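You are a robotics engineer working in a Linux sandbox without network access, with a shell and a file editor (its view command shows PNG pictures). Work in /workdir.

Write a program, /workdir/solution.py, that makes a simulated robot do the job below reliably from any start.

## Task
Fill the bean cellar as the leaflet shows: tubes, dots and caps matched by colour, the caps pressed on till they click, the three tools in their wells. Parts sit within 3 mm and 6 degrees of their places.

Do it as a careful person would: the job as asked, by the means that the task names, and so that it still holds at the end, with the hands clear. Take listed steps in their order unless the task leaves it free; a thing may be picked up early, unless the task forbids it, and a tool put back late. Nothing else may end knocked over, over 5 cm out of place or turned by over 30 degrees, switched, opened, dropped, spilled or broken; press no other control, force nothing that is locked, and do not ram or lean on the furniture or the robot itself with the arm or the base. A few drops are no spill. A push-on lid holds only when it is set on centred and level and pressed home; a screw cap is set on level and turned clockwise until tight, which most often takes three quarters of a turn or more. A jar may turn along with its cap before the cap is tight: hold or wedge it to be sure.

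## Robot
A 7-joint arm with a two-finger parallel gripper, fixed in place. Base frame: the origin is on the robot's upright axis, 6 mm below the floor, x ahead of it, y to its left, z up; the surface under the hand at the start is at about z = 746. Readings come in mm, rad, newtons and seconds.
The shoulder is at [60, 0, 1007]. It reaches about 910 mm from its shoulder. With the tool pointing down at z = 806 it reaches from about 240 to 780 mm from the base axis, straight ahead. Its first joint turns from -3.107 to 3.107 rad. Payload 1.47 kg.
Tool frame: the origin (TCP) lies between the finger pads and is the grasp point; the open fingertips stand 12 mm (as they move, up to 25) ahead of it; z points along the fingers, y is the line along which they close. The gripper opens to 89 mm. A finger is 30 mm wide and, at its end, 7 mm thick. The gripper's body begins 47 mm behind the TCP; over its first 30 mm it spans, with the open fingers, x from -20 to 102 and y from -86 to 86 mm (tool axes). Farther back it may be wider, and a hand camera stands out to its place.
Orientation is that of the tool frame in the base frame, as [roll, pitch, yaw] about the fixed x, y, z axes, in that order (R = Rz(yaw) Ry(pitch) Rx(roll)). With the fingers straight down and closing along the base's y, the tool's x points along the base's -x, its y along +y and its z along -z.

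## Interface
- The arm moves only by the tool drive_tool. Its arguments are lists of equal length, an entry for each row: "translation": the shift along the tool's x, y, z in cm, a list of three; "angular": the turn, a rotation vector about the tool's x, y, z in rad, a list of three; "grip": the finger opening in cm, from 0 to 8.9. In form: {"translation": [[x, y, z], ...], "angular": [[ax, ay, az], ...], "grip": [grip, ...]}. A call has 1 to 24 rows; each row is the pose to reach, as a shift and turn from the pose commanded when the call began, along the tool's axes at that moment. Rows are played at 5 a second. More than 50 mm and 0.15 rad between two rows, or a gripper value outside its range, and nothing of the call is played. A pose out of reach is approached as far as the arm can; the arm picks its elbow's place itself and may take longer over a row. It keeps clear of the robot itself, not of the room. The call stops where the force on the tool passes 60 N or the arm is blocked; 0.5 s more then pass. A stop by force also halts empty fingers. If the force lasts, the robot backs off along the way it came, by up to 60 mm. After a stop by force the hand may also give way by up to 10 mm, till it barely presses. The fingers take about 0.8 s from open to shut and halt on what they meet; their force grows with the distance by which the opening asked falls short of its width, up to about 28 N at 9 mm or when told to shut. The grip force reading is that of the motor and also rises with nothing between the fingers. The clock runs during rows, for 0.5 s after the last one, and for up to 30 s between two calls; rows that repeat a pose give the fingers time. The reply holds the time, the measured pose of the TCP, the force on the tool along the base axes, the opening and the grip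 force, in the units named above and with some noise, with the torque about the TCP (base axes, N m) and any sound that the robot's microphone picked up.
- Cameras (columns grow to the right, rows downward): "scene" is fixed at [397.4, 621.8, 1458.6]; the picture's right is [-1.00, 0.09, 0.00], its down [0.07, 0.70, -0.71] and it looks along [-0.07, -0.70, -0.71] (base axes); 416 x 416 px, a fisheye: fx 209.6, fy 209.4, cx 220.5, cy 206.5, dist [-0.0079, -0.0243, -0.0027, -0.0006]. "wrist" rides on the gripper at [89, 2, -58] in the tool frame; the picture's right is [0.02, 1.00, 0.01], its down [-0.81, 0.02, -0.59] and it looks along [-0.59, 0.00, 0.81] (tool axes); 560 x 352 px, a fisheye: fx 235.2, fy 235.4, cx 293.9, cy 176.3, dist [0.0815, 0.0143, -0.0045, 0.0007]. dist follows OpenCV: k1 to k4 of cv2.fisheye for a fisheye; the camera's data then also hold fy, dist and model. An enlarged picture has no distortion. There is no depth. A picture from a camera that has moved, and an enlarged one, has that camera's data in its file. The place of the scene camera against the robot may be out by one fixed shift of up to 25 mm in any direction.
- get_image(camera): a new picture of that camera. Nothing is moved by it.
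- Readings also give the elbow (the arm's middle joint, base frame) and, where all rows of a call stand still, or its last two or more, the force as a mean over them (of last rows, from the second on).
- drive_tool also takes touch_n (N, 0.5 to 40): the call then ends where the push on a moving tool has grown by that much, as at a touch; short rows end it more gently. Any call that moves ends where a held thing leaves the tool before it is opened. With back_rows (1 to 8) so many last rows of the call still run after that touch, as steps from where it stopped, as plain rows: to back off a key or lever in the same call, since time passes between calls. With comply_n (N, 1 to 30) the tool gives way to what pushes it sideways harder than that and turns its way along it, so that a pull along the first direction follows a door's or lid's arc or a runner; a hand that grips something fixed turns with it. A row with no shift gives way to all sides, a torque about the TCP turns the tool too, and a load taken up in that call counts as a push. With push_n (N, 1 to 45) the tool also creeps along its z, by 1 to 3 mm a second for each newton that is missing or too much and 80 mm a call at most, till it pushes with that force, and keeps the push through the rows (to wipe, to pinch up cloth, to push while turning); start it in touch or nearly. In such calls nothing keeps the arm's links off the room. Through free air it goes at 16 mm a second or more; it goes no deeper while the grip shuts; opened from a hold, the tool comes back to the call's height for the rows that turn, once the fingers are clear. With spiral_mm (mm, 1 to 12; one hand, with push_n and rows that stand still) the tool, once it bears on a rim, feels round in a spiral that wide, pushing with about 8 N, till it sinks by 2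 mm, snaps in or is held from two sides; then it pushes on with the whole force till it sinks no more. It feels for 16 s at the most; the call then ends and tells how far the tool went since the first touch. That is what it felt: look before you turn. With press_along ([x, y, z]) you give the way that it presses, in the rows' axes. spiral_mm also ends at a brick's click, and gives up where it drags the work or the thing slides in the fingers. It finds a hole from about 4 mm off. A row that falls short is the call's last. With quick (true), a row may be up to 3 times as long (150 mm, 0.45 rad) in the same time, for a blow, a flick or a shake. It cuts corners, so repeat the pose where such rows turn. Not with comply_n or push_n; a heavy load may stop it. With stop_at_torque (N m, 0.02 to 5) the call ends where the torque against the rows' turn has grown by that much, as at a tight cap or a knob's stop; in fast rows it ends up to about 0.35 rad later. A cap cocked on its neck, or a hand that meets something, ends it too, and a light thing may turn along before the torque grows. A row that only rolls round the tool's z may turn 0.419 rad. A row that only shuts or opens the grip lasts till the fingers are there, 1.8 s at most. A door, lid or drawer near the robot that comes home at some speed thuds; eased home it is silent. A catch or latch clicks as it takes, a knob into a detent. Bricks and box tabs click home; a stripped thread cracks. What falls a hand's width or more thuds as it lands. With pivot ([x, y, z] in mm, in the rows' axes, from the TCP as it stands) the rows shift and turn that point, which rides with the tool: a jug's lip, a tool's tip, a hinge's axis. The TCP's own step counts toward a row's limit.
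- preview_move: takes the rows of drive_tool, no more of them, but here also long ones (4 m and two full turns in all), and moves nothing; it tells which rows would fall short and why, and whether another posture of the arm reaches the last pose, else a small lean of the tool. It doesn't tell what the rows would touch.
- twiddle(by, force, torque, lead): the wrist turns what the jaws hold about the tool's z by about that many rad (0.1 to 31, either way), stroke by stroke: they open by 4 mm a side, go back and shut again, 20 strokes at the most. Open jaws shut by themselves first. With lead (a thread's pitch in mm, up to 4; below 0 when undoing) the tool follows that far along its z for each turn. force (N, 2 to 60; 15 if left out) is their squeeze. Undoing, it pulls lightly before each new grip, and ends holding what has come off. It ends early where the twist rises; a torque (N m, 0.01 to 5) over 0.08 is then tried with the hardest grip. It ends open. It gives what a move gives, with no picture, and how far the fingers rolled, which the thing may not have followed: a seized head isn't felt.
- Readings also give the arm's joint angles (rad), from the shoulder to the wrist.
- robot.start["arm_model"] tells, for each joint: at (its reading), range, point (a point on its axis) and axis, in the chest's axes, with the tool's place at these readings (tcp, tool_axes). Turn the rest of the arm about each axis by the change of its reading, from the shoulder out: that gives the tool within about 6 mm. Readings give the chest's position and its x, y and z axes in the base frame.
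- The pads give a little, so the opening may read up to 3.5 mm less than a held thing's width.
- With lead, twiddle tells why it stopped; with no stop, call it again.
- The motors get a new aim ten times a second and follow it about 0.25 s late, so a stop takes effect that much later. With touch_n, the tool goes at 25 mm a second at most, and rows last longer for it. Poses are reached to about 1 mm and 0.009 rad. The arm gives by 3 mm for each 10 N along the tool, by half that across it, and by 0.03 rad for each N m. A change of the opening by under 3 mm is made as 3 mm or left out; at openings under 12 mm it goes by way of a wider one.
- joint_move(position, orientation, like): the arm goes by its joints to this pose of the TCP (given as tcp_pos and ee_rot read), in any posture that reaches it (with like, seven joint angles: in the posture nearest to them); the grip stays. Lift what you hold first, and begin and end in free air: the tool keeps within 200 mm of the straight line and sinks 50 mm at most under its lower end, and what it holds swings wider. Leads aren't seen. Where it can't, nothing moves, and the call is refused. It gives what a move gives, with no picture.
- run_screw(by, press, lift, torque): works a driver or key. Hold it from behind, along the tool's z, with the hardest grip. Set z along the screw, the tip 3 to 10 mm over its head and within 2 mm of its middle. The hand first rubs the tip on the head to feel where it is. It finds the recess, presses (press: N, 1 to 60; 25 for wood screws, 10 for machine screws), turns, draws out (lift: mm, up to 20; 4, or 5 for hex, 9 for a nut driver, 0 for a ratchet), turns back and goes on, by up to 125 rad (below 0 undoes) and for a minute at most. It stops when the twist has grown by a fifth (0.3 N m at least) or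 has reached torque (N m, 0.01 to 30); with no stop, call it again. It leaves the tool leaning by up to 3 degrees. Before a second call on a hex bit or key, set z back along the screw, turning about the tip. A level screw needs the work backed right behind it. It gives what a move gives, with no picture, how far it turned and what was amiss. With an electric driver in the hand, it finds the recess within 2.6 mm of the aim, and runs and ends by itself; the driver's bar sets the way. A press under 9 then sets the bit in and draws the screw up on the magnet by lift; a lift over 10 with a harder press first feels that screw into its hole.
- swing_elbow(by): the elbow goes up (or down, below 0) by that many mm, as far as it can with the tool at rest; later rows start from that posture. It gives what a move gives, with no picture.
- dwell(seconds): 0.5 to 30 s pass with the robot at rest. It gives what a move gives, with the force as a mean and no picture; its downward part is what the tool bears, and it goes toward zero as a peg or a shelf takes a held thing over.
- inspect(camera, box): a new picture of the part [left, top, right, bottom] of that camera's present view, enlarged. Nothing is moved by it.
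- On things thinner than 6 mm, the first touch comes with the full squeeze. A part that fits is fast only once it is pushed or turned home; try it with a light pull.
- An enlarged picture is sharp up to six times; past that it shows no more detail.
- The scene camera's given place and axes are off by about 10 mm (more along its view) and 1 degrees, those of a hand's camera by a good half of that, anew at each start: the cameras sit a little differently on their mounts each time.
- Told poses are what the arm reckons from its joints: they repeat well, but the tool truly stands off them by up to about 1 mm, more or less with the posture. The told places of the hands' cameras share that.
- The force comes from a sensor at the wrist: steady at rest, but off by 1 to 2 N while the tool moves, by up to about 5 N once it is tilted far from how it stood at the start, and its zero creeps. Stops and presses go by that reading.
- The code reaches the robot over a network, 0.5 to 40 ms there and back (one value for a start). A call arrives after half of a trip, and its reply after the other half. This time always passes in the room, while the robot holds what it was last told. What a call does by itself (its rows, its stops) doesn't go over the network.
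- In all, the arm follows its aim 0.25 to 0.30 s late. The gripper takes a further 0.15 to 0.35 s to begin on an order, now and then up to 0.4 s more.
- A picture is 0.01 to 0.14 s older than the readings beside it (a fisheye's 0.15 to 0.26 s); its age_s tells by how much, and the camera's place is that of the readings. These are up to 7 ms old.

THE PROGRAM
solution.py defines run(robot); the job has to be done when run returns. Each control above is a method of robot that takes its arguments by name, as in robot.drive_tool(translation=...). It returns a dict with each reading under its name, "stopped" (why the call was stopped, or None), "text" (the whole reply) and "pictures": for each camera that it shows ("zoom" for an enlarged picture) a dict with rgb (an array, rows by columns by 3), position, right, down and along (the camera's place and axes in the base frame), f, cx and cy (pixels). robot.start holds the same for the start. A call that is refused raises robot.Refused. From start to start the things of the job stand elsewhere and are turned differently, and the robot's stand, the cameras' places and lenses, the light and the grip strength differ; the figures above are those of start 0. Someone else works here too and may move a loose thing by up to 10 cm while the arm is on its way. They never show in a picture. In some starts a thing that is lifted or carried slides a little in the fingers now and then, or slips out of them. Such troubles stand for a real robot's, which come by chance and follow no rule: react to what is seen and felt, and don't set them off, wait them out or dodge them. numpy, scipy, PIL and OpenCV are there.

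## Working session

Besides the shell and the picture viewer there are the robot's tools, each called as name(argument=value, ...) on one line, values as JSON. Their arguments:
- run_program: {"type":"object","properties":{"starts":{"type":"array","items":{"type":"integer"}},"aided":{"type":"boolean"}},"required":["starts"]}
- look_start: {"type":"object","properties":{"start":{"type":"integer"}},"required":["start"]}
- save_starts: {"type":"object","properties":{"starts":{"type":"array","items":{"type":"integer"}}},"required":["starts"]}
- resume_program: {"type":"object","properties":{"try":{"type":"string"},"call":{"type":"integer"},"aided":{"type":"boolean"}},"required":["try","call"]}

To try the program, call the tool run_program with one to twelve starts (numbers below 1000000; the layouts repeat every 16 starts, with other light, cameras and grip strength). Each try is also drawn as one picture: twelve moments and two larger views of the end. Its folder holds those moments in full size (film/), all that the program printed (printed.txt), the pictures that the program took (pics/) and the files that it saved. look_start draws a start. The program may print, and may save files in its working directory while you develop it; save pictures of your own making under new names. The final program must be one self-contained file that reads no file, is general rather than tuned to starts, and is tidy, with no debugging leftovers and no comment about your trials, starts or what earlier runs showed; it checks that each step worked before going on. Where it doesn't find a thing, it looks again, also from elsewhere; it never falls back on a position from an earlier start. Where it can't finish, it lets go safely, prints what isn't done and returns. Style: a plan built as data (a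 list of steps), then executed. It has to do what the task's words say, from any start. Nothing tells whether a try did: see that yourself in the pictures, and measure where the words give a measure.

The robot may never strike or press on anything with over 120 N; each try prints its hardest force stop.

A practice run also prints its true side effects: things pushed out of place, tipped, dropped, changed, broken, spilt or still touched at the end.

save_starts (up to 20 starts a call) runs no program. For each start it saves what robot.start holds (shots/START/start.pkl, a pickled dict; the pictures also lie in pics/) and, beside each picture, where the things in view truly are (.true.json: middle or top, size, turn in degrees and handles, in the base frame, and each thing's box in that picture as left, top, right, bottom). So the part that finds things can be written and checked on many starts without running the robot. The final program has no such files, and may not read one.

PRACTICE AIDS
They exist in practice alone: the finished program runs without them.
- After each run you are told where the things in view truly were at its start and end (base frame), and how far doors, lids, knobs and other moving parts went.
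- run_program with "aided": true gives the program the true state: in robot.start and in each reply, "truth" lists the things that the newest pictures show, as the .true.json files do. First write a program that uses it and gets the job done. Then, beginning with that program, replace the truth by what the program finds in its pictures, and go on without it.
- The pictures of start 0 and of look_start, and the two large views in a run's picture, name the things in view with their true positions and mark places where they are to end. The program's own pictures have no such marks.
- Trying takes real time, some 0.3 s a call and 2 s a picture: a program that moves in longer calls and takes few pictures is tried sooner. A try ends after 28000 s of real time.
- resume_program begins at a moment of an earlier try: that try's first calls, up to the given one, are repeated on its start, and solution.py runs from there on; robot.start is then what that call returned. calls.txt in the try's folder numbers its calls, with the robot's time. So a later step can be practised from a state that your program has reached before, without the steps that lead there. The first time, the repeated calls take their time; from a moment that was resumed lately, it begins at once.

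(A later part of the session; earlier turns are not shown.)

```bash
cd /workdir && cat src/j_job.py
```

```text
# ---------------------------------------------------------------- doing the job


class Job:
    def __init__(self, robot):
        self.arm = Arm(robot)
        self.scene = Scene(self.arm)
        self.done, self.pressed = [], []
        self.attempts = collections.Counter()
        self.holding = None  # the step whose part was taken last
        self.origin = None   # the pose at which it was taken
        self.tried = collections.defaultdict(list)  # step -> poses at which it was tried to take its part

    # -- taking a part

    def choose_pose(self, step, point, held_point, tilt, opening):
        """The cost and the tool's axes of the best way to bring a point in the tool's axes to a point."""
        scene = self.scene
        surroundings = scene.surroundings(step, step.tube)
        watched = at_height(point, scene.block.top[2]) + np.outer((0, 15, 30), UP)
        options = []
        for yaw in scene.block.yaw + np.arange(24) * np.pi / 12:
            axes = tool_axes(yaw, tilt)
            position = point - axes @ held_point
            roll = abs(wrap(yaw - azimuth(position)))
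            cost = surroundings.cost(position, axes, opening) + roll + 4 * max(0, roll - 2.2)
            options.append((cost + 7 * scene.hidden((position, axes), watched, step, step.tube), axes))
        return min(options, key=lambda option: option[0])

    def choose_upright_pose(self, step, foot, held, width):
        """The same for standing a part of this width on a point; a hand that lies flat needs room to spare."""
        tilt = upright_tilt(held)
        cost, axes = self.choose_pose(step, foot, held.foot, tilt, width + 10) if -1.0 < tilt < 1.35 else (np.inf, None)
        return np.inf if abs(tilt) > 0.9 and cost > CRAMPED else cost, axes

    def placing_cost(self, step, held, width):
        """How awkward it is to get a part held like this to its place, if need be by way of a new grasp."""
        cost, _ = self.choose_upright_pose(step, self.scene.seat(step).foot, held, width)
        if np.isinf(cost) and step in self.scene.homes:
            cost = DETOUR + self.choose_upright_pose(step, self.scene.homes[step], held, width)[0]
        return min(cost, 2 * DETOUR)

    def choose_grasp(self, step):
        """The grasp that is best both where the part is and where it is to go; a cramped one is not hurried into."""
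        body, surroundings = self.scene.bodies[step], self.scene.surroundings(step)
        placing, best, best_cost = {}, None, np.inf
        for grasp in grasps(body):
            if grasp.cost >= best_cost:
                break
            held, position = grasp.held(body), body.foot + grasp.offset
            cost = max(surroundings.cost(position, grasp.axes, gap) for gap in (grasp.opening, grasp.width - 8))
            if cost > CRAMPED and self.attempts[step] <= 2:
                continue
            cost += grasp.cost + sum(30 * ramp(np.linalg.norm(place - position), 120, 0)
                                     for place, axes in self.tried[step] if abs(axes[:, 1] @ grasp.axes[:, 1]) > 0.96)
            hold = tuple(np.rint(held.foot))
            if cost < best_cost and hold not in placing:
                placing[hold] = self.placing_cost(step, held, grasp.width)
            if cost < best_cost and cost + placing[hold] < best_cost:
                best, best_cost = grasp, cost + placing[hold]
        if best is None:
            raise Trouble("there is no good way to take it")
        return best

    def reach_for(self, step, grasp):
        """Bring the open fingers round a part, looking at it on the way and once more there."""
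        arm, scene = self.arm, self.scene
        body = scene.bodies[step]
        position = body.foot + grasp.offset
        lowest = (box_corners(hand_boxes(grasp.opening)) @ grasp.axes.T + position)[..., 2].min()
        near = body.top + 12 - lowest
        far = max(scene.height(CLEAR_HEIGHT) - lowest, near)
        arm.rise(scene.height(TRAVEL_HEIGHT))
        arm.opening = grasp.opening
        scene.go_over(position + far * UP, grasp.axes)
        arm.feel_to(scene.sight(step).foot + grasp.offset + near * UP)
        body = scene.sight(step) if far > near + 30 else scene.bodies[step]
        arm.feel_to(body.foot + grasp.offset)
        if np.linalg.norm(scene.sight(step).middle - body.middle) > 3.5:
            raise Trouble("it has shifted")

    def take(self, step):
        arm, scene = self.arm, self.scene
        grasp = self.choose_grasp(step)
        self.tried[step].append((scene.bodies[step].foot + grasp.offset, grasp.axes))
        self.reach_for(step, grasp)
        body = scene.bodies.pop(step)
        scene.lost.pop(step, None)
        arm.set_opening(grasp.width - 12)
        if abs(arm.width - grasp.width + 1) > 4:
            arm.set_opening(grasp.opening)
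            raise Trouble("the fingers did not close on it")
        if body.lean < 0.02:
            scene.homes.setdefault(step, body.foot)
        self.holding, self.origin, arm.clicked = step, (arm.position, arm.axes), False
        arm.hold(body)
        arm.held = replace(arm.held, foot=arm.held.foot * (1, 0, 1), axis=unit(arm.held.axis * (1, 0, 1)))
        arm.line(arm.aim + 20 * UP, step=7.0)

    def gauge_held(self, view):
        """Measure how the part sits in the fingers, where it may have slid or swivelled."""
        arm, body = self.arm, self.arm.in_hand()
        across = unit(np.cross(body.axis, arm.axes[:, 1]))
        frame = np.column_stack([across, np.cross(body.axis, across), body.axis])
        kept, kept_match = refine(view, body, frame, np.array([0.5, 0.5, 0.15, 1.0, 1.5]), np.full(5, 0.01))
        slides = np.arange(6, body.shape.grip_from - body.shape.height + 6, -1.5)
        nudges = lattice(np.arange(-9, 9.1, 1.5), [0], slides, [0], np.arange(-24, 24.1, 2))
        slid, slid_match = measure(view, body, frame, nudges, np.array([5, 0.5, 10, 1.0, 10]))
        if max(kept_match, slid_match) < 0.28:
            raise Trouble("it does not show in the fingers")
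        slide, swivel = np.linalg.norm(slid.middle - kept.middle), angle_between(slid.axis, kept.axis)
        doubt = min(0.004 * slide + 2 * max(swivel - 0.015, 0), 0.15) if slide > 1.2 else 0.1
        arm.hold(slid if slid_match > kept_match + doubt else kept)

    # -- setting a part down

    def pose_for(self, foot, axes):
        """The pose near these axes at which the held part stands upright on a point."""
        axes = swing(axes @ self.arm.held.axis, UP) @ axes
        return foot - axes @ self.arm.held.foot, axes

    def mouth(self, step):
        """Where the part's foot is as it starts to go in or on."""
        if step.shape is CAP:
            return self.scene.bodies[step.tube].at(TUBE.height)
        return self.scene.seat(step).at(WELL_DEPTH)

    def depth(self, step):
        return self.mouth(step)[2] - self.arm.in_hand().foot[2]

    def hover(self, step):
        """Hold the part upright, high over its place."""
        arm, foot = self.arm, self.scene.seat(step).foot
        cost, axes = self.choose_upright_pose(step, foot, arm.held, arm.width)
        if not np.isfinite(cost):
            self.put_back()
            raise Trouble("held like this, there is no room for the hand at its place")
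        self.scene.carry_over(*self.pose_for(foot, axes))

    def carry(self, step):
        """Bring the part to just over its place, after a look at both."""
        arm, scene = self.arm, self.scene
        self.hover(step)
        self.gauge_held(arm.close_up(arm.in_hand().skin()))
        if not scene.follow_block(arm.close_up(scene.block.rim())):
            scene.refind_block()
        if step.shape is CAP and not scene.verify(step.tube):
            self.done.remove(step.tube)
            raise Trouble("its tube is not in place")
        self.hover(step)
        arm.line(*self.pose_for(at_height(self.mouth(step), scene.height(CLEAR_HEIGHT)), arm.aim_axes))
        arm.feel_to(*self.pose_for(self.mouth(step) + 8 * UP, arm.aim_axes))

    def line_up(self, step):
        """Measure the part and its place in one picture."""
        arm, scene = self.arm, self.scene
        around = at_height(self.mouth(step), scene.block.top[2]) + 55 * heading(np.arange(8) * np.pi / 4)
        view = arm.close_up(np.vstack([arm.in_hand().skin(), around]))
        self.gauge_held(view)
        if step.shape is not CAP:
            scene.follow_block(view)
            return
        tube = scene.bodies[step.tube]
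        if not scene.shows_seated(step.tube, view):
            scene.bodies[step.tube] = tube

    def enter(self, step):
        """Tap at the mouth, and in a small ring round it, till the part goes in."""
        arm = self.arm
        ring = heading(np.arctan2(arm.axes[1, 0], arm.axes[0, 0]) + np.array([3, 2, 4, 1, 5, 0]) * np.pi / 3)
        for count, offset in enumerate([np.zeros(3), *(0.8 * ring)]):
            if count % 3 == 0:
                self.line_up(step)
            arm.line(*self.pose_for(self.mouth(step) + offset + 2 * UP, arm.aim_axes))
            arm.line(arm.aim - 10 * UP, step=0.8, touch_n=5 if step.shape is CAP else 2.5)
            if self.depth(step) > 5.5:
                return
            arm.line(arm.aim + 2.5 * UP, rest=2)
        arm.line(*self.pose_for(self.mouth(step), arm.aim_axes))
        arm.play([(arm.aim, arm.aim_axes)] * 3, push_n=8, spiral_mm=4, press_along=(-UP @ arm.aim_axes).tolist())
        if self.depth(step) < 3:
            raise Trouble("it did not go in")

    def let_go(self):
        """Open the fingers a little and lift them clear; gives the part as it was left."""
        arm, body = self.arm, self.arm.in_hand()
        arm.held = None
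        arm.set_opening(arm.width + 10)
        arm.rise(max(body.top + 55, self.scene.height(160)), step=15.0, rest=2)
        return body

    def place(self, step):
        arm, scene = self.arm, self.scene
        self.carry(step)
        self.enter(step)
        full = self.mouth(step)[2] - scene.seat(step).foot[2]
        arm.line(arm.aim - (full - self.depth(step) + 6) * UP, step=1.5, touch_n=8 if step.shape is CAP else 4)
        if self.depth(step) < full / 2:
            raise Trouble("it stuck on the way in")
        self.let_go()
        if not scene.verify(step):
            raise Trouble("it does not sit in its place")
        if arm.clicked:
            self.pressed.append(step)

    def set_down(self, position, axes):
        """Lower the held part from over a pose till it bears on something, and leave it there."""
        arm, scene = self.arm, self.scene
        scene.carry_over(position, axes)
        if arm.line(position + 8 * UP, step=5.0, touch_n=3):
            arm.line(position - 30 * UP, step=1.0, touch_n=2)
        scene.bodies[self.holding] = self.let_go()

    def rests(self, step):
        """The ways to leave a part for a while, the best first: its lean and the spots that it may rest on."""
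        scene = self.scene
        board = scene.height(BOARD_HEIGHT)
        own = [scene.homes[step]] if step in scene.homes else []
        if step.shape is CAP:  # on its side it topples, unless it is cradled in the mouth of its tube
            lying = np.pi / 2 - 0.1, [scene.bodies[step.tube].at(TUBE.height - 5)] if scene.seated(step.tube) else []
        else:
            on_boards = [at_height(home, board) for home in scene.homes.values() if home[2] > scene.height(2.5)]
            lying = np.pi / 2 - step.shape.lying_slope / 2, [*on_boards, *scene.block.point(WELLS)]
        on_head = np.pi, [at_height(home, board) for home in own if step.shape.max_lean == np.pi]
        return (0.0, own), lying, on_head

    def resting_pose(self, lean, spots):
        """The best pose at which the held part rests so on one of the spots and can be taken anew, or None."""
        held, opening = self.arm.held, self.arm.width + 10
        surroundings = self.scene.surroundings(self.holding.tube)
        tilt = upright_tilt(held) - np.sign(upright_tilt(held)) * lean
        best, best_cost = None, np.inf if abs(tilt) < 1.4 else -np.inf
        for spot, yaw in itertools.product(spots, np.arange(24) * np.pi / 12):
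            axes = tool_axes(yaw, tilt)
            body = held.moved(axes, 0.0)
            position = spot - at_height(body.at(0.375 * body.shape.height), body.bottom)
            near = surroundings.points[surroundings.points[:, 2] > spot[2] + 1]
            gap = cdist((body.skin() + position)[:, :2], near[:, :2]).min(initial=45)
            cost = surroundings.cost(position, axes, opening) + abs(wrap(yaw - azimuth(spot))) - gap / 2
            if body.slant > LEAN_LIMIT:
                from_head = tool_axes(np.arctan2(-body.axis[1], -body.axis[0]), 0.8)
                cost += min(surroundings.cost(position, from_head, opening), 60)
            if gap > 2 and cost < best_cost:
                best, best_cost = (position, axes), cost
        return best

    def put_back(self):
        """Put the held part down so that it can be taken anew; at worst, as it was taken."""
        poses = itertools.starmap(self.resting_pose, self.rests(self.holding))
        self.set_down(*next(filter(None, poses), self.origin))

    def press(self, step):
        """Press a cap with the shut fingers, harder and harder till it clicks."""
        arm, top = self.arm, self.scene.bodies[step].at(CAP.height)
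        for tilt in (0.0, 0.1, 0.2, 0.3, 0.45):
            fingertip = np.array([-13.0 if tilt else 0.0, 0.0, fingertip_reach(0.0)])
            cost, axes = self.choose_pose(step, top, fingertip, tilt, 0.0)
            if np.isfinite(cost):
                break
        position = top - axes @ fingertip
        self.scene.go_over(position + 20 * UP, axes)
        arm.set_opening(0.0)
        arm.clicked = False
        if arm.line(position - 8 * UP, step=2.0, touch_n=4):
            del self.scene.bodies[step]
            raise Trouble("the fingers did not meet the cap")
        spot = arm.position
        while not arm.clicked and arm.force[2] < PRESS_FORCE and spot[2] - arm.aim[2] < 45:
            easing = at_height(spot - arm.position + 0.3 * arm.force, 0.0)
            if not arm.line(arm.aim + easing - (5 if arm.force[2] < 36 else 2.5) * UP, step=2.5):
                break
        arm.line(spot)
        arm.rise(position[2] + 40)
        if not arm.clicked:
            raise Trouble("it did not click")
        self.pressed.append(step)

    # -- the steps

    def perform(self, step):
        """One attempt at a step, from wherever its part now is."""
        arm, scene = self.arm, self.scene
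        if arm.held and (self.holding != step or self.attempts[step] % 2 == 1):
            self.put_back()
        if not arm.held and (step not in scene.bodies or self.attempts[step] > 1):
            scene.seek(step)
            scene.refind_block()
        if not arm.held and not scene.seated(step):
            self.take(step)
        if arm.held:
            self.place(step)
        if step.shape is CAP and step not in self.pressed:
            self.press(step)
        self.done.append(step)

    def look_over(self):
        """Look at every part once more; a step whose part has left its place is taken up again."""
        scene = self.scene
        scene.refind_block()
        block = scene.block
        side = min(block.yaw - np.pi / 2, block.yaw + np.pi / 2, key=lambda yaw: abs(wrap(yaw - azimuth(block.top))))
        scene.go_over(at_height(block.top + 50 * heading(side), scene.height(190)), tool_axes(side))
        self.done = list(filter(scene.verify, self.done))

    def withdraw(self):
        """Put down what is still held and lift the hand clear."""
        if self.arm.held:
            self.put_back()
        self.arm.rise(self.scene.height(TRAVEL_HEIGHT + 40))

    def attempt(self, label, action, *arguments):
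        """Run an action; tells whether it went without trouble."""
        try:
            action(*arguments)
        except (Trouble, self.arm.robot.Refused) as trouble:
            print(f"{label}: {trouble}")
            return False
        return True

    def remaining(self):
        return [step for step in PLAN if step not in self.done]

    def next_step(self):
        """A step of the first open stage; one that has failed twice waits till the others have had their turn."""
        for stage in STAGES:
            steps = [step for step in stage if step in self.remaining()]
            if steps:
                step = min(steps, key=lambda step: self.attempts[step] // 2)
                return step if self.attempts[step] < MAX_ATTEMPTS else None
        return None

    def work(self):
        for look in (self.scene.study_block, self.scene.survey):
            if not any(self.attempt("first look", look) for _ in range(3)):
                return
        while step := self.next_step():
            self.attempts[step] += 1
            self.attempt(step, self.perform, step)
            if not self.remaining():
                self.attempt("last look", self.look_over)


def run(robot):
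    job = Job(robot)
    job.work()
    job.attempt("withdrawing", job.withdraw)
    left = job.remaining()
    print("Not done: " + ", ".join(map(str, left)) if left else "The bean cellar is filled.")
```

```bash
cd /workdir && cat src/i_scene.py
```

```text
# ---------------------------------------------------------------- the plan


@dataclass(frozen=True)
class Step:
    """Put one part in its place: by the dot of its colour, or in a well."""
    shape: Shape
    colour: str = None
    well: int = None

    @property
    def tube(self):
        return Step(TUBE, self.colour)

    def __str__(self):
        return f"{self.colour} {self.shape.name}" if self.colour else self.shape.name


# One stage for each picture of the leaflet; within a stage the order is free.
STAGES = [
    [Step(TUBE, "red"), Step(TUBE, "orange"), Step(TUBE, "yellow")],
    [Step(TUBE, "green"), Step(TUBE, "blue"), Step(TUBE, "purple")],
    [Step(CAP, "red"), Step(CAP, "orange"), Step(CAP, "yellow")],
    [Step(CAP, "green"), Step(CAP, "blue"), Step(CAP, "purple")],
    [Step(FUNNEL, well=0)],
    [Step(MISTER, well=1)],
    [Step(BRUSH, well=2)],
]
PLAN = [step for stage in STAGES for step in stage]
MAX_ATTEMPTS = 10

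WELL_DEPTH = 28.0       # at scale 1, as the next three
CAP_OVERLAP = 12.0
BOARD_HEIGHT = 16.0
RESTING_HEIGHTS = (0.0, 5.0, BOARD_HEIGHT, 40.0)  # on the table, in a board's well, on a board, on the block
CLEAR_HEIGHT = 122.0    # over the table; no part reaches this high
SURVEY_HEIGHT = 315.0   # of the TCP
SURVEY_STATIONS = ((-0.85, 380), (-0.35, 380), (0.15, 380), (0.6, 380), (1.05, 380),  # bearing from the block's,
                   (0.9, 590), (0.6, 590), (0.25, 590), (-0.2, 590), (-0.6, 590))     # distance from the shoulder
SIDE_LOOKS = ((0, 0), (1.2, 0), (-1.2, 0), (2.3, 0), (-2.3, 0), (0, 1.0), (0.8, 1.0), (-0.8, 1.0))  # roll, tilt
DOWNWARD_TILT = 0.57    # of the tool, for the camera to look down
PRESS_FORCE = 47.0
DETOUR = 100.0          # cost of having to put a part down and take it anew
CRAMPED = 40.0          # cost of a pose at which the hand may graze something


# ---------------------------------------------------------------- knowing where things are


class Scene:
    """What is known of the table, and the looks that keep it up to date."""

    def __init__(self, arm):
        self.arm = arm
        self.block = self.leaflet = None
        self.first_views = []
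        self.holes = {}     # colour -> its hole in the block's drawing
        self.bodies = {}    # step -> its part, where that is known to stand
        self.homes = {}     # step -> a point on which its part has stood upright
        self.seen = {}      # step -> its part as it was last seen at rest
        self.lost = {}      # step -> where its part was missed
        self.hues = dict(zip(COLOURS, range(6)))  # colour -> its hue in this light

    def height(self, over_table):
        return (self.block.table_z if self.block else ROUGH_TABLE_Z) + over_table

    def others(self, *steps):
        return [body for step, body in self.bodies.items() if step not in steps]

    def hiders(self, *steps):
        return self.others(*steps) + ([self.arm.in_hand()] if self.arm.held else [])

    def surroundings(self, *steps):
        top = self.block.point(lattice(np.linspace(-140, 140, 36), np.linspace(-57.5, 57.5, 12)))
        things = filter(None, [self.leaflet, *self.others(*steps)])
        return Surroundings(self.height(0), np.vstack([top] + [thing.skin() for thing in things]))

    def hidden(self, pose, points, *steps):
        """The share of the points that the other parts hide from the camera at this pose."""
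        eye = self.arm.eye_at(*pose)
        return np.mean(np.any([body.hides(eye, points, 2.0) for body in self.others(*steps)], 0))

    def seat(self, step):
        """The part of a step as it is to end."""
        scale = self.block.scale
        foot = self.block.point(self.holes[step.colour] if step.colour else WELLS[step.well])
        lift = TUBE.height - CAP_OVERLAP if step.shape is CAP else 0.0
        return Body(step.shape, scale, foot + scale * (lift - WELL_DEPTH) * UP, hue=self.hues.get(step.colour))

    def seated(self, step):
        """Whether the part is in its place; a cap may still have to be pressed down."""
        if step not in self.bodies or self.bodies[step].lean > 0.1:
            return False
        error = self.bodies[step].middle - self.seat(step).middle
        return np.hypot(*error[:2]) < 3 and -3 < error[2] < (9 if step.shape is CAP else 3)

    # -- getting about

    def go(self, position, axes):
        """Travel at height; the arm's posture is set anew where it has wound itself up."""
        arm = self.arm
        arm.rise(min(position[2], self.height(TRAVEL_HEIGHT)))
        if arm.wound_up() or not arm.travel(position, axes):
            arm.rise(self.height(TRAVEL_HEIGHT + 50))
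            arm.unwind(polar(azimuth(position), 480, self.height(SURVEY_HEIGHT)), yaw_of(axes))
            if not arm.travel(position, axes):
                raise Trouble("the arm did not get there")

    def carry_over(self, position, axes):
        """Bring the held part to over a pose, no higher than it takes to clear everything."""
        arm, surroundings = self.arm, self.surroundings()
        low = self.height(CLEAR_HEIGHT) + np.linalg.norm(arm.held.skin(), axis=1).max()
        way = route((at_height(arm.aim, low), arm.aim_axes), (at_height(position, low), axes), 40.0)
        free = all(surroundings.room(*pose, arm.width) > 9 for pose in way)
        self.go(at_height(position, low if free else self.height(TRAVEL_HEIGHT)), axes)

    def go_over(self, position, axes):
        """Travel above everything and come down to a pose that is clear of it all."""
        self.go(at_height(position, max(self.height(TRAVEL_HEIGHT), position[2])), axes)
        if self.arm.aim[2] > position[2] + 3 and not self.arm.line(position, rest=2):
            raise Trouble("the way down was blocked")

    def face(self, point, distance):
        """Turn the camera on a point, from above where the arm reaches that far."""
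        for tilt in (DOWNWARD_TILT, 0.3, 0.8, 1.0, 0.0):
            position, axes = self.arm.facing_pose(point, tool_axes(azimuth(point), tilt), distance)
            if within_reach(position, axes) and radius(position) < 680:
                return self.go_over(position, axes)
        raise Trouble("it is out of sight")

    def viewpoints(self, step, body):
        """Poses for slanting looks at a part from different sides, the freest first."""
        surroundings, poses = self.surroundings(), []
        lowest = self.height(TRAVEL_HEIGHT if self.arm.held else CLEAR_HEIGHT + 45)
        for roll, tilt in SIDE_LOOKS:
            position, axes = self.arm.facing_pose(body.middle, tool_axes(azimuth(body.middle) + roll, tilt), 210)
            pose = at_height(position, max(position[2], lowest)), axes
            if surroundings.cost(*pose, FULL_OPENING) == 0:
                poses.append(pose)
        return sorted(poses, key=lambda pose: round(self.hidden(pose, body.skin(), step), 1))

    # -- the block

    def find_block(self):
        arm = self.arm
        bearing = azimuth(arm.position)
        block = spot_block(View(arm.lens), at_height(arm.position, self.height(40)), 560)
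        arm.rise(self.height(330))
        arm.unwind(polar(bearing, 460, self.height(340)), bearing)
        bearings = sorted(np.arange(-1.8, 1.9, 0.45), key=lambda angle: abs(angle - bearing))
        while True:
            if block:
                self.face(block.top, 300)
                view = arm.close_up(block.rim())
                block = spot_block(view, block.top, 220)
                if block and fit_block(view, block, OPENINGS, (0, 1, 3, 4), (4, 2))[2] > 0.6:
                    return block, view
            if not bearings:
                raise Trouble("the block was not found")
            bearing = bearings.pop(0)
            self.go(polar(bearing, 480, self.height(340)), tool_axes(bearing, DOWNWARD_TILT))
            block = spot_block(arm.snapshot(), at_height(arm.position, self.height(40)), 450)

    def study_block(self):
        """Look at the block from many sides, which also tells how the camera sits on the hand."""
        arm = self.arm
        block, view = self.find_block()
        views = [view]
        for roll, tilt, distance, along in ((1.4, 0.0, 280, -30), (2.4, 0.0, 190, 50), (0.5, 0.0, 190, -50),
                                            (-1.0, 0.0, 190, 50), (-2.4, 0.0, 190, -50), (-1.4, 0.5, 300, 0)):
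            axes = tool_axes(azimuth(block.top) + roll, tilt)
            pose = arm.facing_pose(block.point((along, 0)), axes, distance)
            if within_reach(*pose) and arm.travel(*pose):
                views.append(arm.close_up(block.rim()))
        sightings = []
        for view in views:
            seen = spot_block(view, block.top, 220)
            if seen:
                sightings.append((view.picture, fit_block(view, seen, OPENINGS, (0, 1, 3, 4), (4, 2))[1]))
        fix, block, _ = calibrate(sightings, block)
        sightings = [(v.picture, block_edges(View(v.picture, fix), block, OPENINGS, 1.5)) for v in views]
        fix, block, misfit = calibrate(sightings, block)
        if misfit > 1.0 or len(views) < 4:
            raise Trouble("the views of the block do not agree")
        arm.fix, self.block = fix, block
        views = [View(view.picture, fix) for view in views]
        hues = [hue_of([(view, block.point(dot[None])) for view in views]) for dot in DOTS]
        self.holes = dict(zip(colour_names(hues), HOLES))

    def shift_block(self, block):
        """Note the block's new place; what sits in it has gone along."""
        axes = turn((block.yaw - self.block.yaw) * UP)
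        for step in filter(self.seated, PLAN):
            self.bodies[step] = self.bodies[step].moved(axes, block.top - axes @ self.block.top)
        self.block = block

    def follow_block(self, view, guess=None):
        """Measure the block anew by the dots and holes that show; tells whether that worked."""
        guess, hiders = guess or self.block, self.hiders()
        marks = [i for i, mark in enumerate(guess.point(MARKS)[:, None])
                 if view.shows(view.project(mark))[0] and not any(b.hides(view.eye, mark, 3.0)[0] for b in hiders)]
        if len(marks) < 2:
            return False
        free = (0, 1, 3) if np.ptp(MARKS[marks, 0]) > 120 else (0, 1)
        block, _, share = fit_block(view, guess, marks, free, (4, 2, 1.2))
        if share > 0.6:
            self.shift_block(block)
        return share > 0.6

    def refind_block(self):
        for distance in (330, 400):
            self.face(self.block.top, distance)
            if self.follow_block(self.arm.close_up(self.block.rim())):
                return
            guess = spot_block(self.arm.snapshot(), self.block.top, 300)
            if guess and self.follow_block(self.arm.close_up(guess.rim()), replace(guess, scale=self.block.scale)):
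                return
        raise Trouble("the block is not where it was")

    # -- the parts

    def scan(self, stations, height, ground, earlier=()):
        """A survey from (bearing, distance) stations, and those points on the ground that are worth searching."""
        self.arm.rise(self.height(TRAVEL_HEIGHT))
        self.arm.opening = FULL_OPENING
        views = []
        for bearing, distance in stations:
            self.go(polar(bearing, np.clip(distance, 340, 620), self.height(height)), tool_axes(bearing, DOWNWARD_TILT))
            views.append(self.arm.snapshot())
        self.first_views = self.first_views or views
        self.leaflet = self.leaflet or find_leaflet(views, self.block)
        survey = Survey(views, self.others(), earlier)
        if earlier:
            return survey, survey.stirred(ground)
        return survey, ground[~self.leaflet.covers(ground)] if self.leaflet else ground

    def scan_table(self, aside=0.0, earlier=()):
        middle = azimuth(self.block.top)
        ground = lattice(np.arange(-900, 1000, 5), np.arange(-900, 900, 5), [self.height(0)])
        inside = (np.abs(radius(ground.T) - 560) < 320) & (np.abs(wrap(azimuth(ground.T) - middle)) < 1.3)
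        stations = [(middle + (1 + aside) * offset - aside, distance) for offset, distance in SURVEY_STATIONS]
        return self.scan(stations, SURVEY_HEIGHT, ground[inside], earlier)

    def scan_round(self, point):
        bearing, distance = azimuth(point), np.clip(radius(point) - 40, 400, 600)
        stations = [(bearing + aside / distance, distance + out) for aside, out in ((-120, 20), (0, -90), (120, 20))]
        offsets = lattice(np.arange(-200, 201, 5), np.arange(-200, 201, 5), [0])
        ground = at_height(point, self.height(0)) + offsets[np.linalg.norm(offsets, axis=1) < 200]
        return self.scan(stations, TRAVEL_HEIGHT, ground)

    def survey(self):
        survey, ground = self.scan_table()
        for shape in (CAP, FUNNEL, TUBE, MISTER, BRUSH):
            steps = [step for step in PLAN if step.shape is shape]
            trials = Body(shape, self.block.scale, ground + (BOARD_HEIGHT if shape is CAP else 2.5) * UP)
            polished = [survey.polish(body, False) for _, body in survey.search(trials, len(steps) + 2)]
            found = [body for _, body in best_distinct(polished, len(steps), 20)]
            hues = [survey.hue(body) for body in found]
            if shape.tinted and found:
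                steps = [Step(shape, colour) for colour in colour_names(hues)]
            for step, body, hue in zip(steps, found, hues):
                if shape is CAP and hue_gap(hue, self.hues[step.colour]) < 0.7:
                    self.hues[step.colour] = hue
                self.bodies[step] = replace(body, hue=self.hues.get(step.colour))

    def examine(self, step, guesses, views=()):
        """Measure a part close up, near one of the guesses; tells whether it is there."""
        views = views or [self.arm.close_up(guesses[0].skin())]
        hiders = self.hiders(step) + [self.block]
        evidence, (match, view, body) = max((weigh(views, guess, hiders) for guess in guesses), key=lambda w: w[0])
        if evidence <= 0 or self.is_well(body):
            self.bodies.pop(step, None)
            self.lost.setdefault(step, guesses[0].middle)
            return False
        self.bodies[step] = body
        levels = [self.seat(step).foot[2]] if self.seated(step) else self.height(body.scale * np.array(RESTING_HEIGHTS))
        fits = [settle(view, body, level, hiders) for level in levels if abs(level - body.bottom) < 9]
        self.bodies[step] = self.seen[step] = max(fits + [(body, match - 0.1)], key=lambda fit: fit[1])[0]
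        return True

    def sight(self, step):
        if not self.examine(step, [self.bodies[step]]):
            raise Trouble("it is no longer where it was")
        return self.bodies[step]

    def shows_seated(self, step, *views):
        return self.examine(step, [self.seat(step)], views) and self.seated(step)

    def verify(self, step):
        """Whether a part is in its place, by a look from here or else from other sides."""
        if self.shows_seated(step):
            return True
        for pose in self.viewpoints(step, self.seat(step))[:3]:
            self.go_over(*pose)
            if self.shows_seated(step):
                return True
        return False

    def confirm(self, step, guess):
        """Whether looks from three sides agree that a part is near the guess, however it is turned."""
        room, views = np.vstack([body.skin() for body in guess.lookalikes()]), []
        for pose in self.viewpoints(step, guess)[:3]:
            self.go_over(*pose)
            views.append(self.arm.close_up(room))
        return bool(views) and self.examine(step, [guess, *likely_places(views, guess, self.hiders(step))], views)

    def is_well(self, body):
        """Whether a seeming cap is the empty well that a tube has stood in."""
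        return body.shape is CAP and any(np.hypot(*(body.middle - home)[:2]) < 8 and body.middle[2] - home[2] < 16
                                         for step, home in self.homes.items() if step.shape is TUBE)

    def candidates(self, step, survey, ground):
        """Where a stray part may be, standing, lying or leaning; the likeliest first."""
        model = self.seat(step)
        leans = ((0.0, 1), (0.45, 6), (0.95, 12), (np.pi / 2 - step.shape.lying_slope, 24), (np.pi, 1))
        axes = cones((lean, count) for lean, count in leans if lean <= step.shape.max_lean)
        found = []
        for axis, level in itertools.product(axes, (0, BOARD_HEIGHT, 40)):
            found += survey.search(model.resting(ground + model.scale * level * UP, axis), 2)
        on_tubes = self.block.point(np.linspace(HOLES[0], HOLES[-1], 45)) + (TUBE.height - WELL_DEPTH) * UP
        for axis in axes:
            found += survey.search(model.resting(on_tubes, axis), 1)
        found += survey.search(replace(model, foot=np.array([self.seat(other).foot for other in PLAN])), 1)
        polished = [survey.polish(body, True) for _, body in best_distinct(found, 20, 14)]
        return [body for score, body in best_distinct(polished, 4, 20) if score > 0.07]

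    def guesses(self, step):
        """Where to look for a part: as it was left, in its place, round where it was missed, and all over."""
        missed = self.lost.get(step, self.arm.position)
        nearby = functools.partial(self.scan_round, missed)
        changes = functools.partial(self.scan_table, earlier=self.first_views)
        scans = [nearby, changes] if step in self.lost or step in self.bodies else [changes, nearby]
        yield from filter(None, [self.bodies.get(step) or self.seen.get(step)])
        if np.hypot(*(missed - self.seat(step).foot)[:2]) < 60:
            yield self.seat(step)
        for scan in scans + [functools.partial(self.scan_table, aside=0.15)]:
            yield from self.candidates(step, *scan())

    def seek(self, step):
        if not any(self.confirm(step, guess) for guess in self.guesses(step)):
            raise Trouble("it was not found")
        self.lost.pop(step, None)
```

```bash
cd /workdir && cat dev/tr.sh; dev/tr.sh 026_start150 20 70 220
```

```text
#!/bin/bash
awk -F'[][ ]' -v a=$2 -v b=$3 '{ if ($2>=a && $2<=b) print }' /workdir/runs/$1/trace.txt | cut -c1-${4:-180}
[20 40s]    d 10 [ 374.9  212.2 1052.2] F [0 0 0] w 88.9 J [-0.9 -0.5 -0.6  0.8  0.5] 
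[22 42s]    d 10 [ 251.4  327.4 1052.1] F [1 0 0] w 88.9 J [-0.8 -0.4 -0.5  0.8  0.4] 
[24 45s]    d 10 [  89.7  378.7 1051.9] F [1 0 0] w 88.9 J [-0.8 -0.3 -0.4  0.7  0.3] 
[26 48s]    d 11 [ 193.8  575.1 1051.9] F [1 0 0] w 88.9 J [-0.  -0.6  0.   0.5 -0. ] 
[28 50s]    d 10 [ 357.3  509.3 1051.7] F [0 0 1] w 88.9 J [-0.  -0.6 -0.   0.5  0. ] 
[30 53s]    d 10 [ 514.1  376.3 1051.6] F [0 0 1] w 88.9 J [-0.  -0.8 -0.   0.5  0. ] 
[32 56s]    d 12 [ 633.2  141.8 1051.3] F [0 0 0] w 88.9 J [-0.  -0.9 -0.   0.5  0. ] 
[34 59s]    d 11 [ 642.1  -92.7 1051. ] F [0 0 0] w 88.9 J [-0.  -1.  -0.   0.5  0. ] 
[35 59s] leaflet Leaflet(foot=array([632.9, 412.4, 736.6]), back=array([0.7, 0.8, 0. ]))
[35 59s] best [('0.81', [299, 384, 762], 0), ('0.78', [220, 409, 762], 0), ('0.77', [346, 339, 762], 0), ('0.70', [314, 283, 762], 0), ('0.64', [178, 349, 762], 0), ('0.44', [245, 317, 762], 0)] next 0.16
[35 59s] best [('0.63', [341, 469, 769], 0)] next 0.17
[35 59s] best [('0.55', [253, 569, 783], 0), ('0.54', [198, 502, 783], 0), ('0.48', [852, 118, 783], 0), ('0.42', [810, 63, 783], 0), ('0.40', [758, 102, 783], 0), ('0.38', [799, 159, 783], 0)] next 0.15
[35 59s] best [('0.41', [705, 141, 776], 0)] next 0.15
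[35 59s] best [('0.61', [741, -4, 781], 0)] next 0.30
[35 59s] PERFORM red tube
[35 59s] grasp [180. -34. -26.] az 9 open 44 room 9.0
[36 70s]    d 13 [845.1 121.7 966. ] F [0 0 0] w 43.3 J [ 1.  -0.8  0.4  0.9  0.6] T[851 117 786]/0
[37 71s]    d 5 [845.1 121.4 887.1] F [0 0 0] w 43.3 J [ 1.1 -0.8  0.4  0.7  0.6] T[851 117 786]/0
[38 71s] measure reach_for tube 0.80 d [-1.2 -1.2  1.9] ax [-0.   0.1] mid [850.4 117.3 784.9] /0 T[851 117 786]/0
[39 75s]    d 6 t5 [843.6 120.4 869.3] F [0 0 0] w 43.3 J [ 1.1 -0.8  0.4  0.7  0.6] T[851 117 786]/0
[40 78s]    d 11 t5 [843.7 120.1 824.4] F [-1  0  0] w 43.3 J [ 1.2 -0.8  0.4  0.6  0.6] T[851 117 786]/0
[41 78s] measure reach_for tube 0.80 d [-0.   0.4 -0.7] ax [0. 0.] mid [850.4 117.6 784.7] /0 T[851 117 786]/0
[42 80s]    d 2 [843.7 120.2 824.6] F [-1  0  0] w 30.0 J [ 1.2 -0.8  0.4  0.6  0.6] T[851 117 786]/0
[43 81s]    d 3 [843.9 120.2 844.5] F [ 0  0 -1] w 30.0 J [ 1.2 -0.8  0.4  0.7  0.6] T[851 117 806]/0
[44 83s]    d 4 [843.6 120.  944.5] F [-1  0 -1] w 30.0 J [ 1.1 -0.8  0.4  0.8  0.6] T[850 117 905]/0
[45 88s]    d 24 [398.3 239.7 944.1] F [0 0 0] w 30.0 J [ 0.6 -2.2  0.4  0.3  0.3] T[406 241 905]/0
[46 89s]    d 5 [378.3 235.4 943.9] F [0 0 0] w 30.0 J [ 0.8 -2.2  0.6  0.4  0.2] out of reach, approached as far as the arm can: row 2 (row 2: the arm would meet the robot's body; short by 11 T[386 236 904]/0
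[47 90s]    d 3 [378.2 235.9 946.2] F [0 0 0] w 30.0 J [ 0.8 -2.2  0.6  0.4  0.2] out of reach, approached as far as the arm can: row 1 (row 1: the arm would meet the robot's body; short by 23 T[385 237 907]/0
[48 90s] joint_move REFUSED it found no way there; nothing moved
[48 90s] joint_move REFUSED it found no way there; nothing moved
[48 91s]    d 6 [378.2 235.9 946.2] F [0 0 0] w 30.0 J [ 0.8 -2.2  0.6  0.4  0.2] out of reach, approached as far as the arm can: row 2 (row 2: the arm would meet the robot's body; short by 8. T[385 237 907]/0
[48 91s] TROUBLE go the arm did not get there
[48 91s] PERFORM red tube
[49 92s]    d 3 [378.2 235.9 946.2] F [0 0 0] w 30.0 J [ 0.8 -2.2  0.6  0.4  0.2] out of reach, approached as far as the arm can: row 1 (row 1: the arm would meet the robot's body; short by 23 T[385 237 907]/0
[50 92s] joint_move REFUSED it found no way there; nothing moved
[50 92s] joint_move REFUSED it found no way there; nothing moved
[50 93s]    d 6 [378.2 235.9 946.2] F [0 0 0] w 30.0 J [ 0.8 -2.2  0.6  0.4  0.2] out of reach, approached as far as the arm can: row 2 (row 2: the arm would meet the robot's body; short by 8. T[385 237 907]/0
[50 93s] TROUBLE go the arm did not get there
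[50 93s] PERFORM orange tube
[50 93s] SET_DOWN
[51 94s]    d 3 [378.2 235.9 946.2] F [0 0 0] w 30.0 J [ 0.8 -2.2  0.6  0.4  0.2] out of reach, approached as far as the arm can: row 1 (row 1: the arm would meet the robot's body; short by 23 T[199 503 781]/0
[52 94s] joint_move REFUSED it found no way there; nothing moved
[52 94s] joint_move REFUSED it found no way there; nothing moved
[52 95s]    d 24 [415.3 241.4 945.8] F [0 0 0] w 30.0 J [ 0.6 -2.1  0.5  0.4  0.2] out of reach, approached as far as the arm can: row 4 (row 4: the arm would meet the robot's body; short by 16 T[199 503 781]/0
[52 95s] TROUBLE go the arm did not get there
[52 95s] PERFORM orange tube
[52 95s] SET_DOWN
[53 100s]    d 24 [838.1 123.  944.8] F [0 0 0] w 30.0 J [ 1.  -0.8  0.5  0.7  0.3] T[199 503 781]/0
[54 102s]    d 3 [842.9 119.7 944.8] F [0 0 0] w 30.0 J [ 1.  -0.8  0.5  0.7  0.3] T[199 503 781]/0
[55 107s]    d 23 t3 [843.6 119.9 832.3] F [ 0 -1  0] w 30.0 J [ 1.1 -0.7  0.5  0.5  0.3] T[199 503 781]/0
[56 110s]    d 24 t2 [844.1 119.9 824.6] F [0 0 1] w 30.0 J [ 1.1 -0.7  0.5  0.5  0.3] stopped in row 12: TOUCH T[199 503 781]/0
[57 111s]    d 2 [844.1 120.  824.6] F [0 0 0] w 39.5 J [ 1.1 -0.7  0.5  0.5  0.3] T[199 503 781]/0
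[58 113s]    d 7 [843.4 120.2 896.7] F [0 0 0] w 39.5 J [ 1.  -0.7  0.5  0.6  0.3] T[199 503 781]/0
[58 113s] SEEK orange tube
[58 113s] CONFIRM orange tube
[58 113s] viewpoints 7
[59 114s]    d 3 [843.1 120.3 965.8] F [0 0 0] w 39.5 J [ 1.  -0.8  0.4  0.8  0.3] T[199 503 781]/0
[60 120s]    d 24 [230.7 479.2 964.6] F [0 0 0] w 39.5 J [ 0.1 -0.3  0.   1.1 -0. ] T[199 503 781]/0
[61 121s]    d 4 [204.4 477.  966.8] F [0 0 0] w 39.5 J [ 0.1 -0.3  0.   1.1 -0. ] T[199 503 781]/0
[62 122s]    d 4 [205.  476.3 921.4] F [0 0 0] w 39.5 J [ 0.1 -0.4  0.1  1.  -0.1] T[199 503 781]/0
[64 123s]    d 2 [204.5 476.7 967.3] F [0 0 0] w 39.5 J [ 0.1 -0.4  0.   1.1 -0.1] T[199 503 781]/0
[65 127s]    d 15 [224.8 499.1 966.7] F [0 0 0] w 39.5 J [ 0.2 -0.3  0.1  1.1 -1.3] T[199 503 781]/0
[66 128s]    d 4 [225.  498.8 921. ] F [0 0 0] w 39.5 J [ 0.2 -0.3  0.1  1.  -1.3] T[199 503 781]/0
[68 129s]    d 2 [224.5 498.3 966.1] F [0 0 0] w 39.5 J [ 0.2 -0.3  0.1  1.1 -1.3] T[199 503 781]/0
[69 135s]    d 24 [176.8 487.1 966.4] F [0 0 0] w 39.5 J [ 0.1 -0.5  0.1  1.1  1.2] T[199 503 781]/0
[70 136s]    d 4 [176.7 487.1 921.7] F [0 0 0] w 39.5 J [ 0.2 -0.4  0.1  1.   1.2] T[199 503 781]/0
```

```bash
cd /workdir && ls runs/026_start150; sed -n 44,53p runs/026_start150/calls.txt | cut -c1-400; grep -h "out of reach" runs/0*/trace.txt | sed -e 's/.*(row [0-9]*: //' -e 's/; short.*//' | sort | uniq -c | sort -rn | head; for d in runs/0*; do n=$(grep -c "out of reach" $d/trace.txt 2>/dev/null); [ "$n" != "" ] && [ "$n" != 0 ] && echo -n "$(basename $d):$n "; done; cat dev/dbg.py | head -120
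```

```text
calls.txt
film
film.png
fits.pkl
pics
printed.txt
scans.pkl
solution.py
trace.txt
44 82.8 s drive_tool
45 88.1 s drive_tool
46 89.1 s drive_tool
47 89.9 s drive_tool
48 90.9 s drive_tool
49 91.7 s drive_tool
50 92.7 s drive_tool
51 93.5 s drive_tool
52 94.9 s drive_tool
53 100.3 s drive_tool
     21 joint 1 at its end (1 is at the shoulder)
     18 the arm is stretched
     13 the arm would meet the robot's body
      4 joint 6 at its end (1 is at the shoulder)
      2 joint 6, 7 at its end (1 is at the shoulder); sh T[675  72 789]/0
      2 joint 6, 7 at its end (1 is at the shoulder); sh T[371 589 793]/0
      1 joint 7 at its end (1 is at the shoulder); sho T[ 598 -423  776]/67
      1 joint 7 at its end (1 is at the shoulder)
      1 joint 6, 7 at its end (1 is at the shoulder); sh T[566 185 936]/0
      1 joint 6, 7 at its end (1 is at the shoulder); sh T[565 185 946]/1
009_start0:2 013_start29:1 014_start17:6 015_start17:1 015_start35:2 015_start37:7 015_start39:8 015_start4:2 015_start40:1 015_start6:2 017_start111:2 024_start118:2 024_start122:1 024_start123:3 024_start124:3 025_start126:2 026_start132:4 026_start133:2 026_start135:4 026_start137:11 026_start145:3 026_start150:7 

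# ======== practice harness (not part of the final program)
import pickle as _pk, traceback as _tb, time as _time
_G = dict(job=None, truth={}, fits=[], scans=[], n=0, clock=0., step=None, ev=[], taps=0, stack=[], drops={}, skip=[], low={}, press=[])
_f = open('trace.txt', 'w')
np.set_printoptions(precision=1, suppress=True, linewidth=200)
def _log(*a): print('[%d %.0fs]' % (_G['n'], _G['clock']), *a, file=_f, flush=True)
def _ev(t): _G['ev'].append('%d:%s' % (_G['n'], t))
def _name(step):
    return {'tube': '%s bean tube' % step.colour, 'cap': '%s tube cap' % step.colour, 'funnel': 'bean funnel', 'mister': 'bean mister', 'brush': 'grinder brush'}[step.shape.name]
def _tr(step):
    t = _G['truth'].get(_name(step)) if step else None
    return '' if not t else 'T%s/%s' % (np.array(t['centre']).astype(int), t['tilt'])
_enc = lambda b: (b.shape.name, b.scale, b.foot, b.axis, b.hue) if isinstance(b, Body) else ('block', b.top, b.yaw, b.scale)
_pic = lambda view: {k: v for k, v in view.picture.items() if k not in ('rgb', 'covered')}
class _Spy:
    def __init__(s, r): s.r = r; s.start = r.start; s.Refused = r.Refused; s.rng = np.random.default_rng(int(abs(sum(r.start['tcp_pos'])) * 10 + r.start['pictures']['wrist']['f'] * 100))
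    def drop(s, kw):
        n = len(kw['grip']); k = int(s.rng.integers(1, n - 4)); g = kw['grip'][0]
        s.r.drive_tool(translation=kw['translation'][:k + 4], angular=kw['angular'][:k + 4], grip=[g] * k + [min(8.9, g + 2.5)] * 4); _G['n'] += 1
        _ev('DROP')
        return s.r.drive_tool(translation=[[0, 0, 0]] * 2, angular=[[0, 0, 0]] * 2, grip=[g] * 2)
    def __getattr__(s, name):
        def call(**kw):
            _G['n'] += 1
            try:
                if name == 'drive_tool' and _G['stack'][-2:] == ['hover', 'go'] and abs(kw['translation'][-1][0]) + abs(kw['translation'][-1][1]) + abs(kw['translation'][-1][2]) > 3 and len(kw['grip']) > 3 and (len(kw['grip']) > 7 or s.rng.random() < .3) and _G['drops'].get(str(_G['step']), 0) > 0:
                    _G['drops'][str(_G['step'])] -= 1; r = s.drop(kw)
                else: r = getattr(s.r, name)(**kw)
            except Exception as e: _log(name, 'REFUSED', e); _ev('REFUSED ' + name); _G['n'] -= 1; raise
            seen = {t['name']: t for t in r.get('truth') or []}
            for k, t in seen.items():
                o = _G.setdefault('last', {}).get(k); j = _G['job']
                if o and np.linalg.norm(np.subtract(o['centre'], t['centre'])) > 4 and not (j.arm.held and k == _name(j.holding)):
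                    _log('MOVED', k, o['centre'], t['centre'], t['tilt'], 'tcp was', j.arm.position)
                _G['last'][k] = t
            _G['truth'] = seen
            for p in r.get('pictures', {}).values(): p['n'] = _G['n']
            if 'tcp_pos' in r:
                _G['clock'] = r['clock']
                extra = [l[:110] for l in r['text'].split('\n') if not l.startswith(('clock', 'tcp_pos', 'ee_rot', 'contact_f', 'mean f', 'wrist_t', 'grip_w', 'finger_f', 'joint', 'elbow', 'chest', 'hardest', 'stops so'))]
                extra = [l.replace('the force on the tool changed by as much as was asked', 'TOUCH').split('; the commanded')[0] for l in extra]
                _log('  ', name[:1], len(kw.get('grip', [])), *['%s%s' % (k[0], v) for k, v in kw.items() if k.endswith(('_n', '_mm'))], np.array(r['tcp_pos']), 'F', np.array(r['contact_force']).round().astype(int), 'w', r['grip_width'], 'J', np.array(r['joint angles'])[[1, 2, 4, 5, 6]], *extra, _tr(_G['step']))
                if name == 'joint_move': _ev('jm')
                if abs(r['joint angles'][4]) > 1.57 and r['joint angles'][5] < 0 and not _G.get('flip'): _ev('FLIP')
                _G['flip'] = abs(r['joint angles'][4]) > 1.57 and r['joint angles'][5] < 0
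                for l in extra:
                    if 'TOUCH' not in l and l != 'heard: snap': _ev(l[:50])
                    if l == 'heard: snap': _G['press'].append(round(max(r['contact_force'][2], _G['job'].arm.force[2])))
            return r
        return call
def _hook(owner, name, after=None, quiet=False):
    old = globals()[name] if owner is None else getattr(owner, name, None)
    if old is None: return
    def new(*a, **k):
        if owner is Job:
            _G['job'] = a[0]
            if name == 'perform': _G['step'] = a[1]
        if after is None and not quiet: _log(name.upper(), *[x for x in a[1:] if isinstance(x, Step)])
        _G['stack'].append(name)
        try: r = old(*a, **k)
        except Trouble as e:
            if not hasattr(e, 'seen'): e.seen = 1; _log('TROUBLE', name, e)
            raise
        finally: _G['stack'].pop()
        if after: after(r, *a)
        return r
    if owner is None: globals()[name] = new
    else: setattr(owner, name, new)
def _m(r, view, body, frame, nudges, spread, others=()):
    where = [s for s in _G['stack'] if s not in ('work', 'perform', 'take')][-1:] or ['']
    _G['fits'].append(dict(n=_G['n'], where=where[0], step=str(_G['step']), pic=_pic(view), fix=_G['job'].arm.fix, guess=_enc(body), fit=_enc(r[0]), share=r[1], others=[_enc(o) for o in others], truth=_G['truth']))
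    _log('measure', where[0], body.shape.name, '%.2f' % r[1], 'd', (r[0].at(body.shape.grip_at) - body.at(body.shape.grip_at)) @ frame, 'ax', np.degrees((r[0].axis - body.axis) @ frame)[:2], 'mid', r[0].middle, '/%.0f' % np.degrees(r[0].lean), _tr(_G['step']))
_hook(None, 'measure', _m)
_hook(None, 'calibrate', lambda r, *a: _log('calibrate', len(a[0]), r[0][:3], np.degrees(r[0][3:]), r[1], r[2]))
_hook(None, 'best_distinct', lambda r, scored, count, *a: count < 10 and _log('best', [('%.2f' % s, b.middle.round().astype(int).tolist(), round(np.degrees(b.lean))) for s, b in r], 'next %.2f' % max([s for s, b in scored if all(np.linalg.norm(b.middle - o.middle) > 30 for _, o in r)] or [0])))
_hook(Scene, 'scan', lambda r, sc, *a: _G['scans'].append(dict(n=_G['n'], step=str(_G['step']), pics=[_pic(l[0]) for l in r[0].layers], fix=sc.arm.fix, block=_enc(sc.block), known=[_enc(o) for o in sc.others()], hue=dict(sc.hues), truth=dict(_G.get('last', {})))))
for _n in ('study_block', 'survey', 'seek', 'refind_block', 'confirm'): _hook(Scene, _n)
for _n in ('go', 'verify'): _hook(Scene, _n, quiet=True)
_hook(Scene, 'viewpoints', lambda r, *a: _log('viewpoints', len(r)))
_hook(None, 'find_leaflet', lambda r, *a: (_log('leaflet', r), r or _ev('NO LEAFLET')))
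for _n in ('perform', 'enter', 'press', 'set_down', 'lay_down', 'drag', 'look_over'): _hook(Job, _n)
for _n in ('work', 'take', 'reach_for', 'carry', 'hover', 'place', 'line_up'): _hook(Job, _n, quiet=True)
_rem = Job.remaining
Job.remaining = lambda j: [s for s in _rem(j) if not _G['skip'] or str(s) in _G['skip']]
def _held(r, j, *a):
    h = j.arm.held; o = _G.get('held'); _G['held'] = (j.origin, h)
    _log('held', h.foot, '%.1f' % np.degrees(upright_tilt(h)), 'mid', j.arm.in_hand().middle, _tr(_G['step']))
    g = _G['fits'][-1]['guess']; d = np.linalg.norm(g[2] - j.arm.in_hand().foot)
    if d > 2.5: _ev('slid %.0f' % d)
_hook(Job, 'gauge_held', _held)
_ver = Scene.verify
def _verify(sc, step):
    old, _G['step'] = _G['step'], step
    try: return _ver(sc, step)
    finally: _G['step'] = old
Scene.verify = _verify
_hook(Scene, 'follow_block', lambda r, sc, *a: _log('block', r, sc.block.top, '%.2f' % np.degrees(sc.block.yaw)))
_hook(Job, 'depth', lambda r, j, s: (_G.update(taps=_G['taps'] + (r < 5.5)), _log('depth %.2f' % r, 'off', (j.arm.in_hand().foot - j.mouth(s))[:2] @ j.arm.axes[:2, :2])))
_hook(Job, 'choose_grasp', lambda r, j, s, *a: r and _log('grasp', np.degrees(Rotation.from_matrix(r.axes).as_euler('xyz')).round(), 'az %.0f' % np.degrees(azimuth(j.scene.bodies[s].foot)), 'open %.0f' % r.opening, 'room %.1f' % j.scene.surroundings(s).room(j.scene.bodies[s].foot + r.offset, r.axes, r.opening)))
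_run = run
def run(robot):
    t0 = _time.time()
    try: _run(_Spy(robot))
    except Exception: _log(_tb.format_exc()); print('CRASH', _tb.format_exc()[-300:])
    _pk.dump(_G['fits'], open('fits.pkl', 'wb')); _pk.dump(_G['scans'], open('scans.pkl', 'wb'))
    print('missed taps', _G['taps'], 'snaps', _G['press'], 'real %.0f cpu %.0f' % (_time.time() - t0, _time.process_time()), ' ; '.join(_G['ev'])[:600])
```

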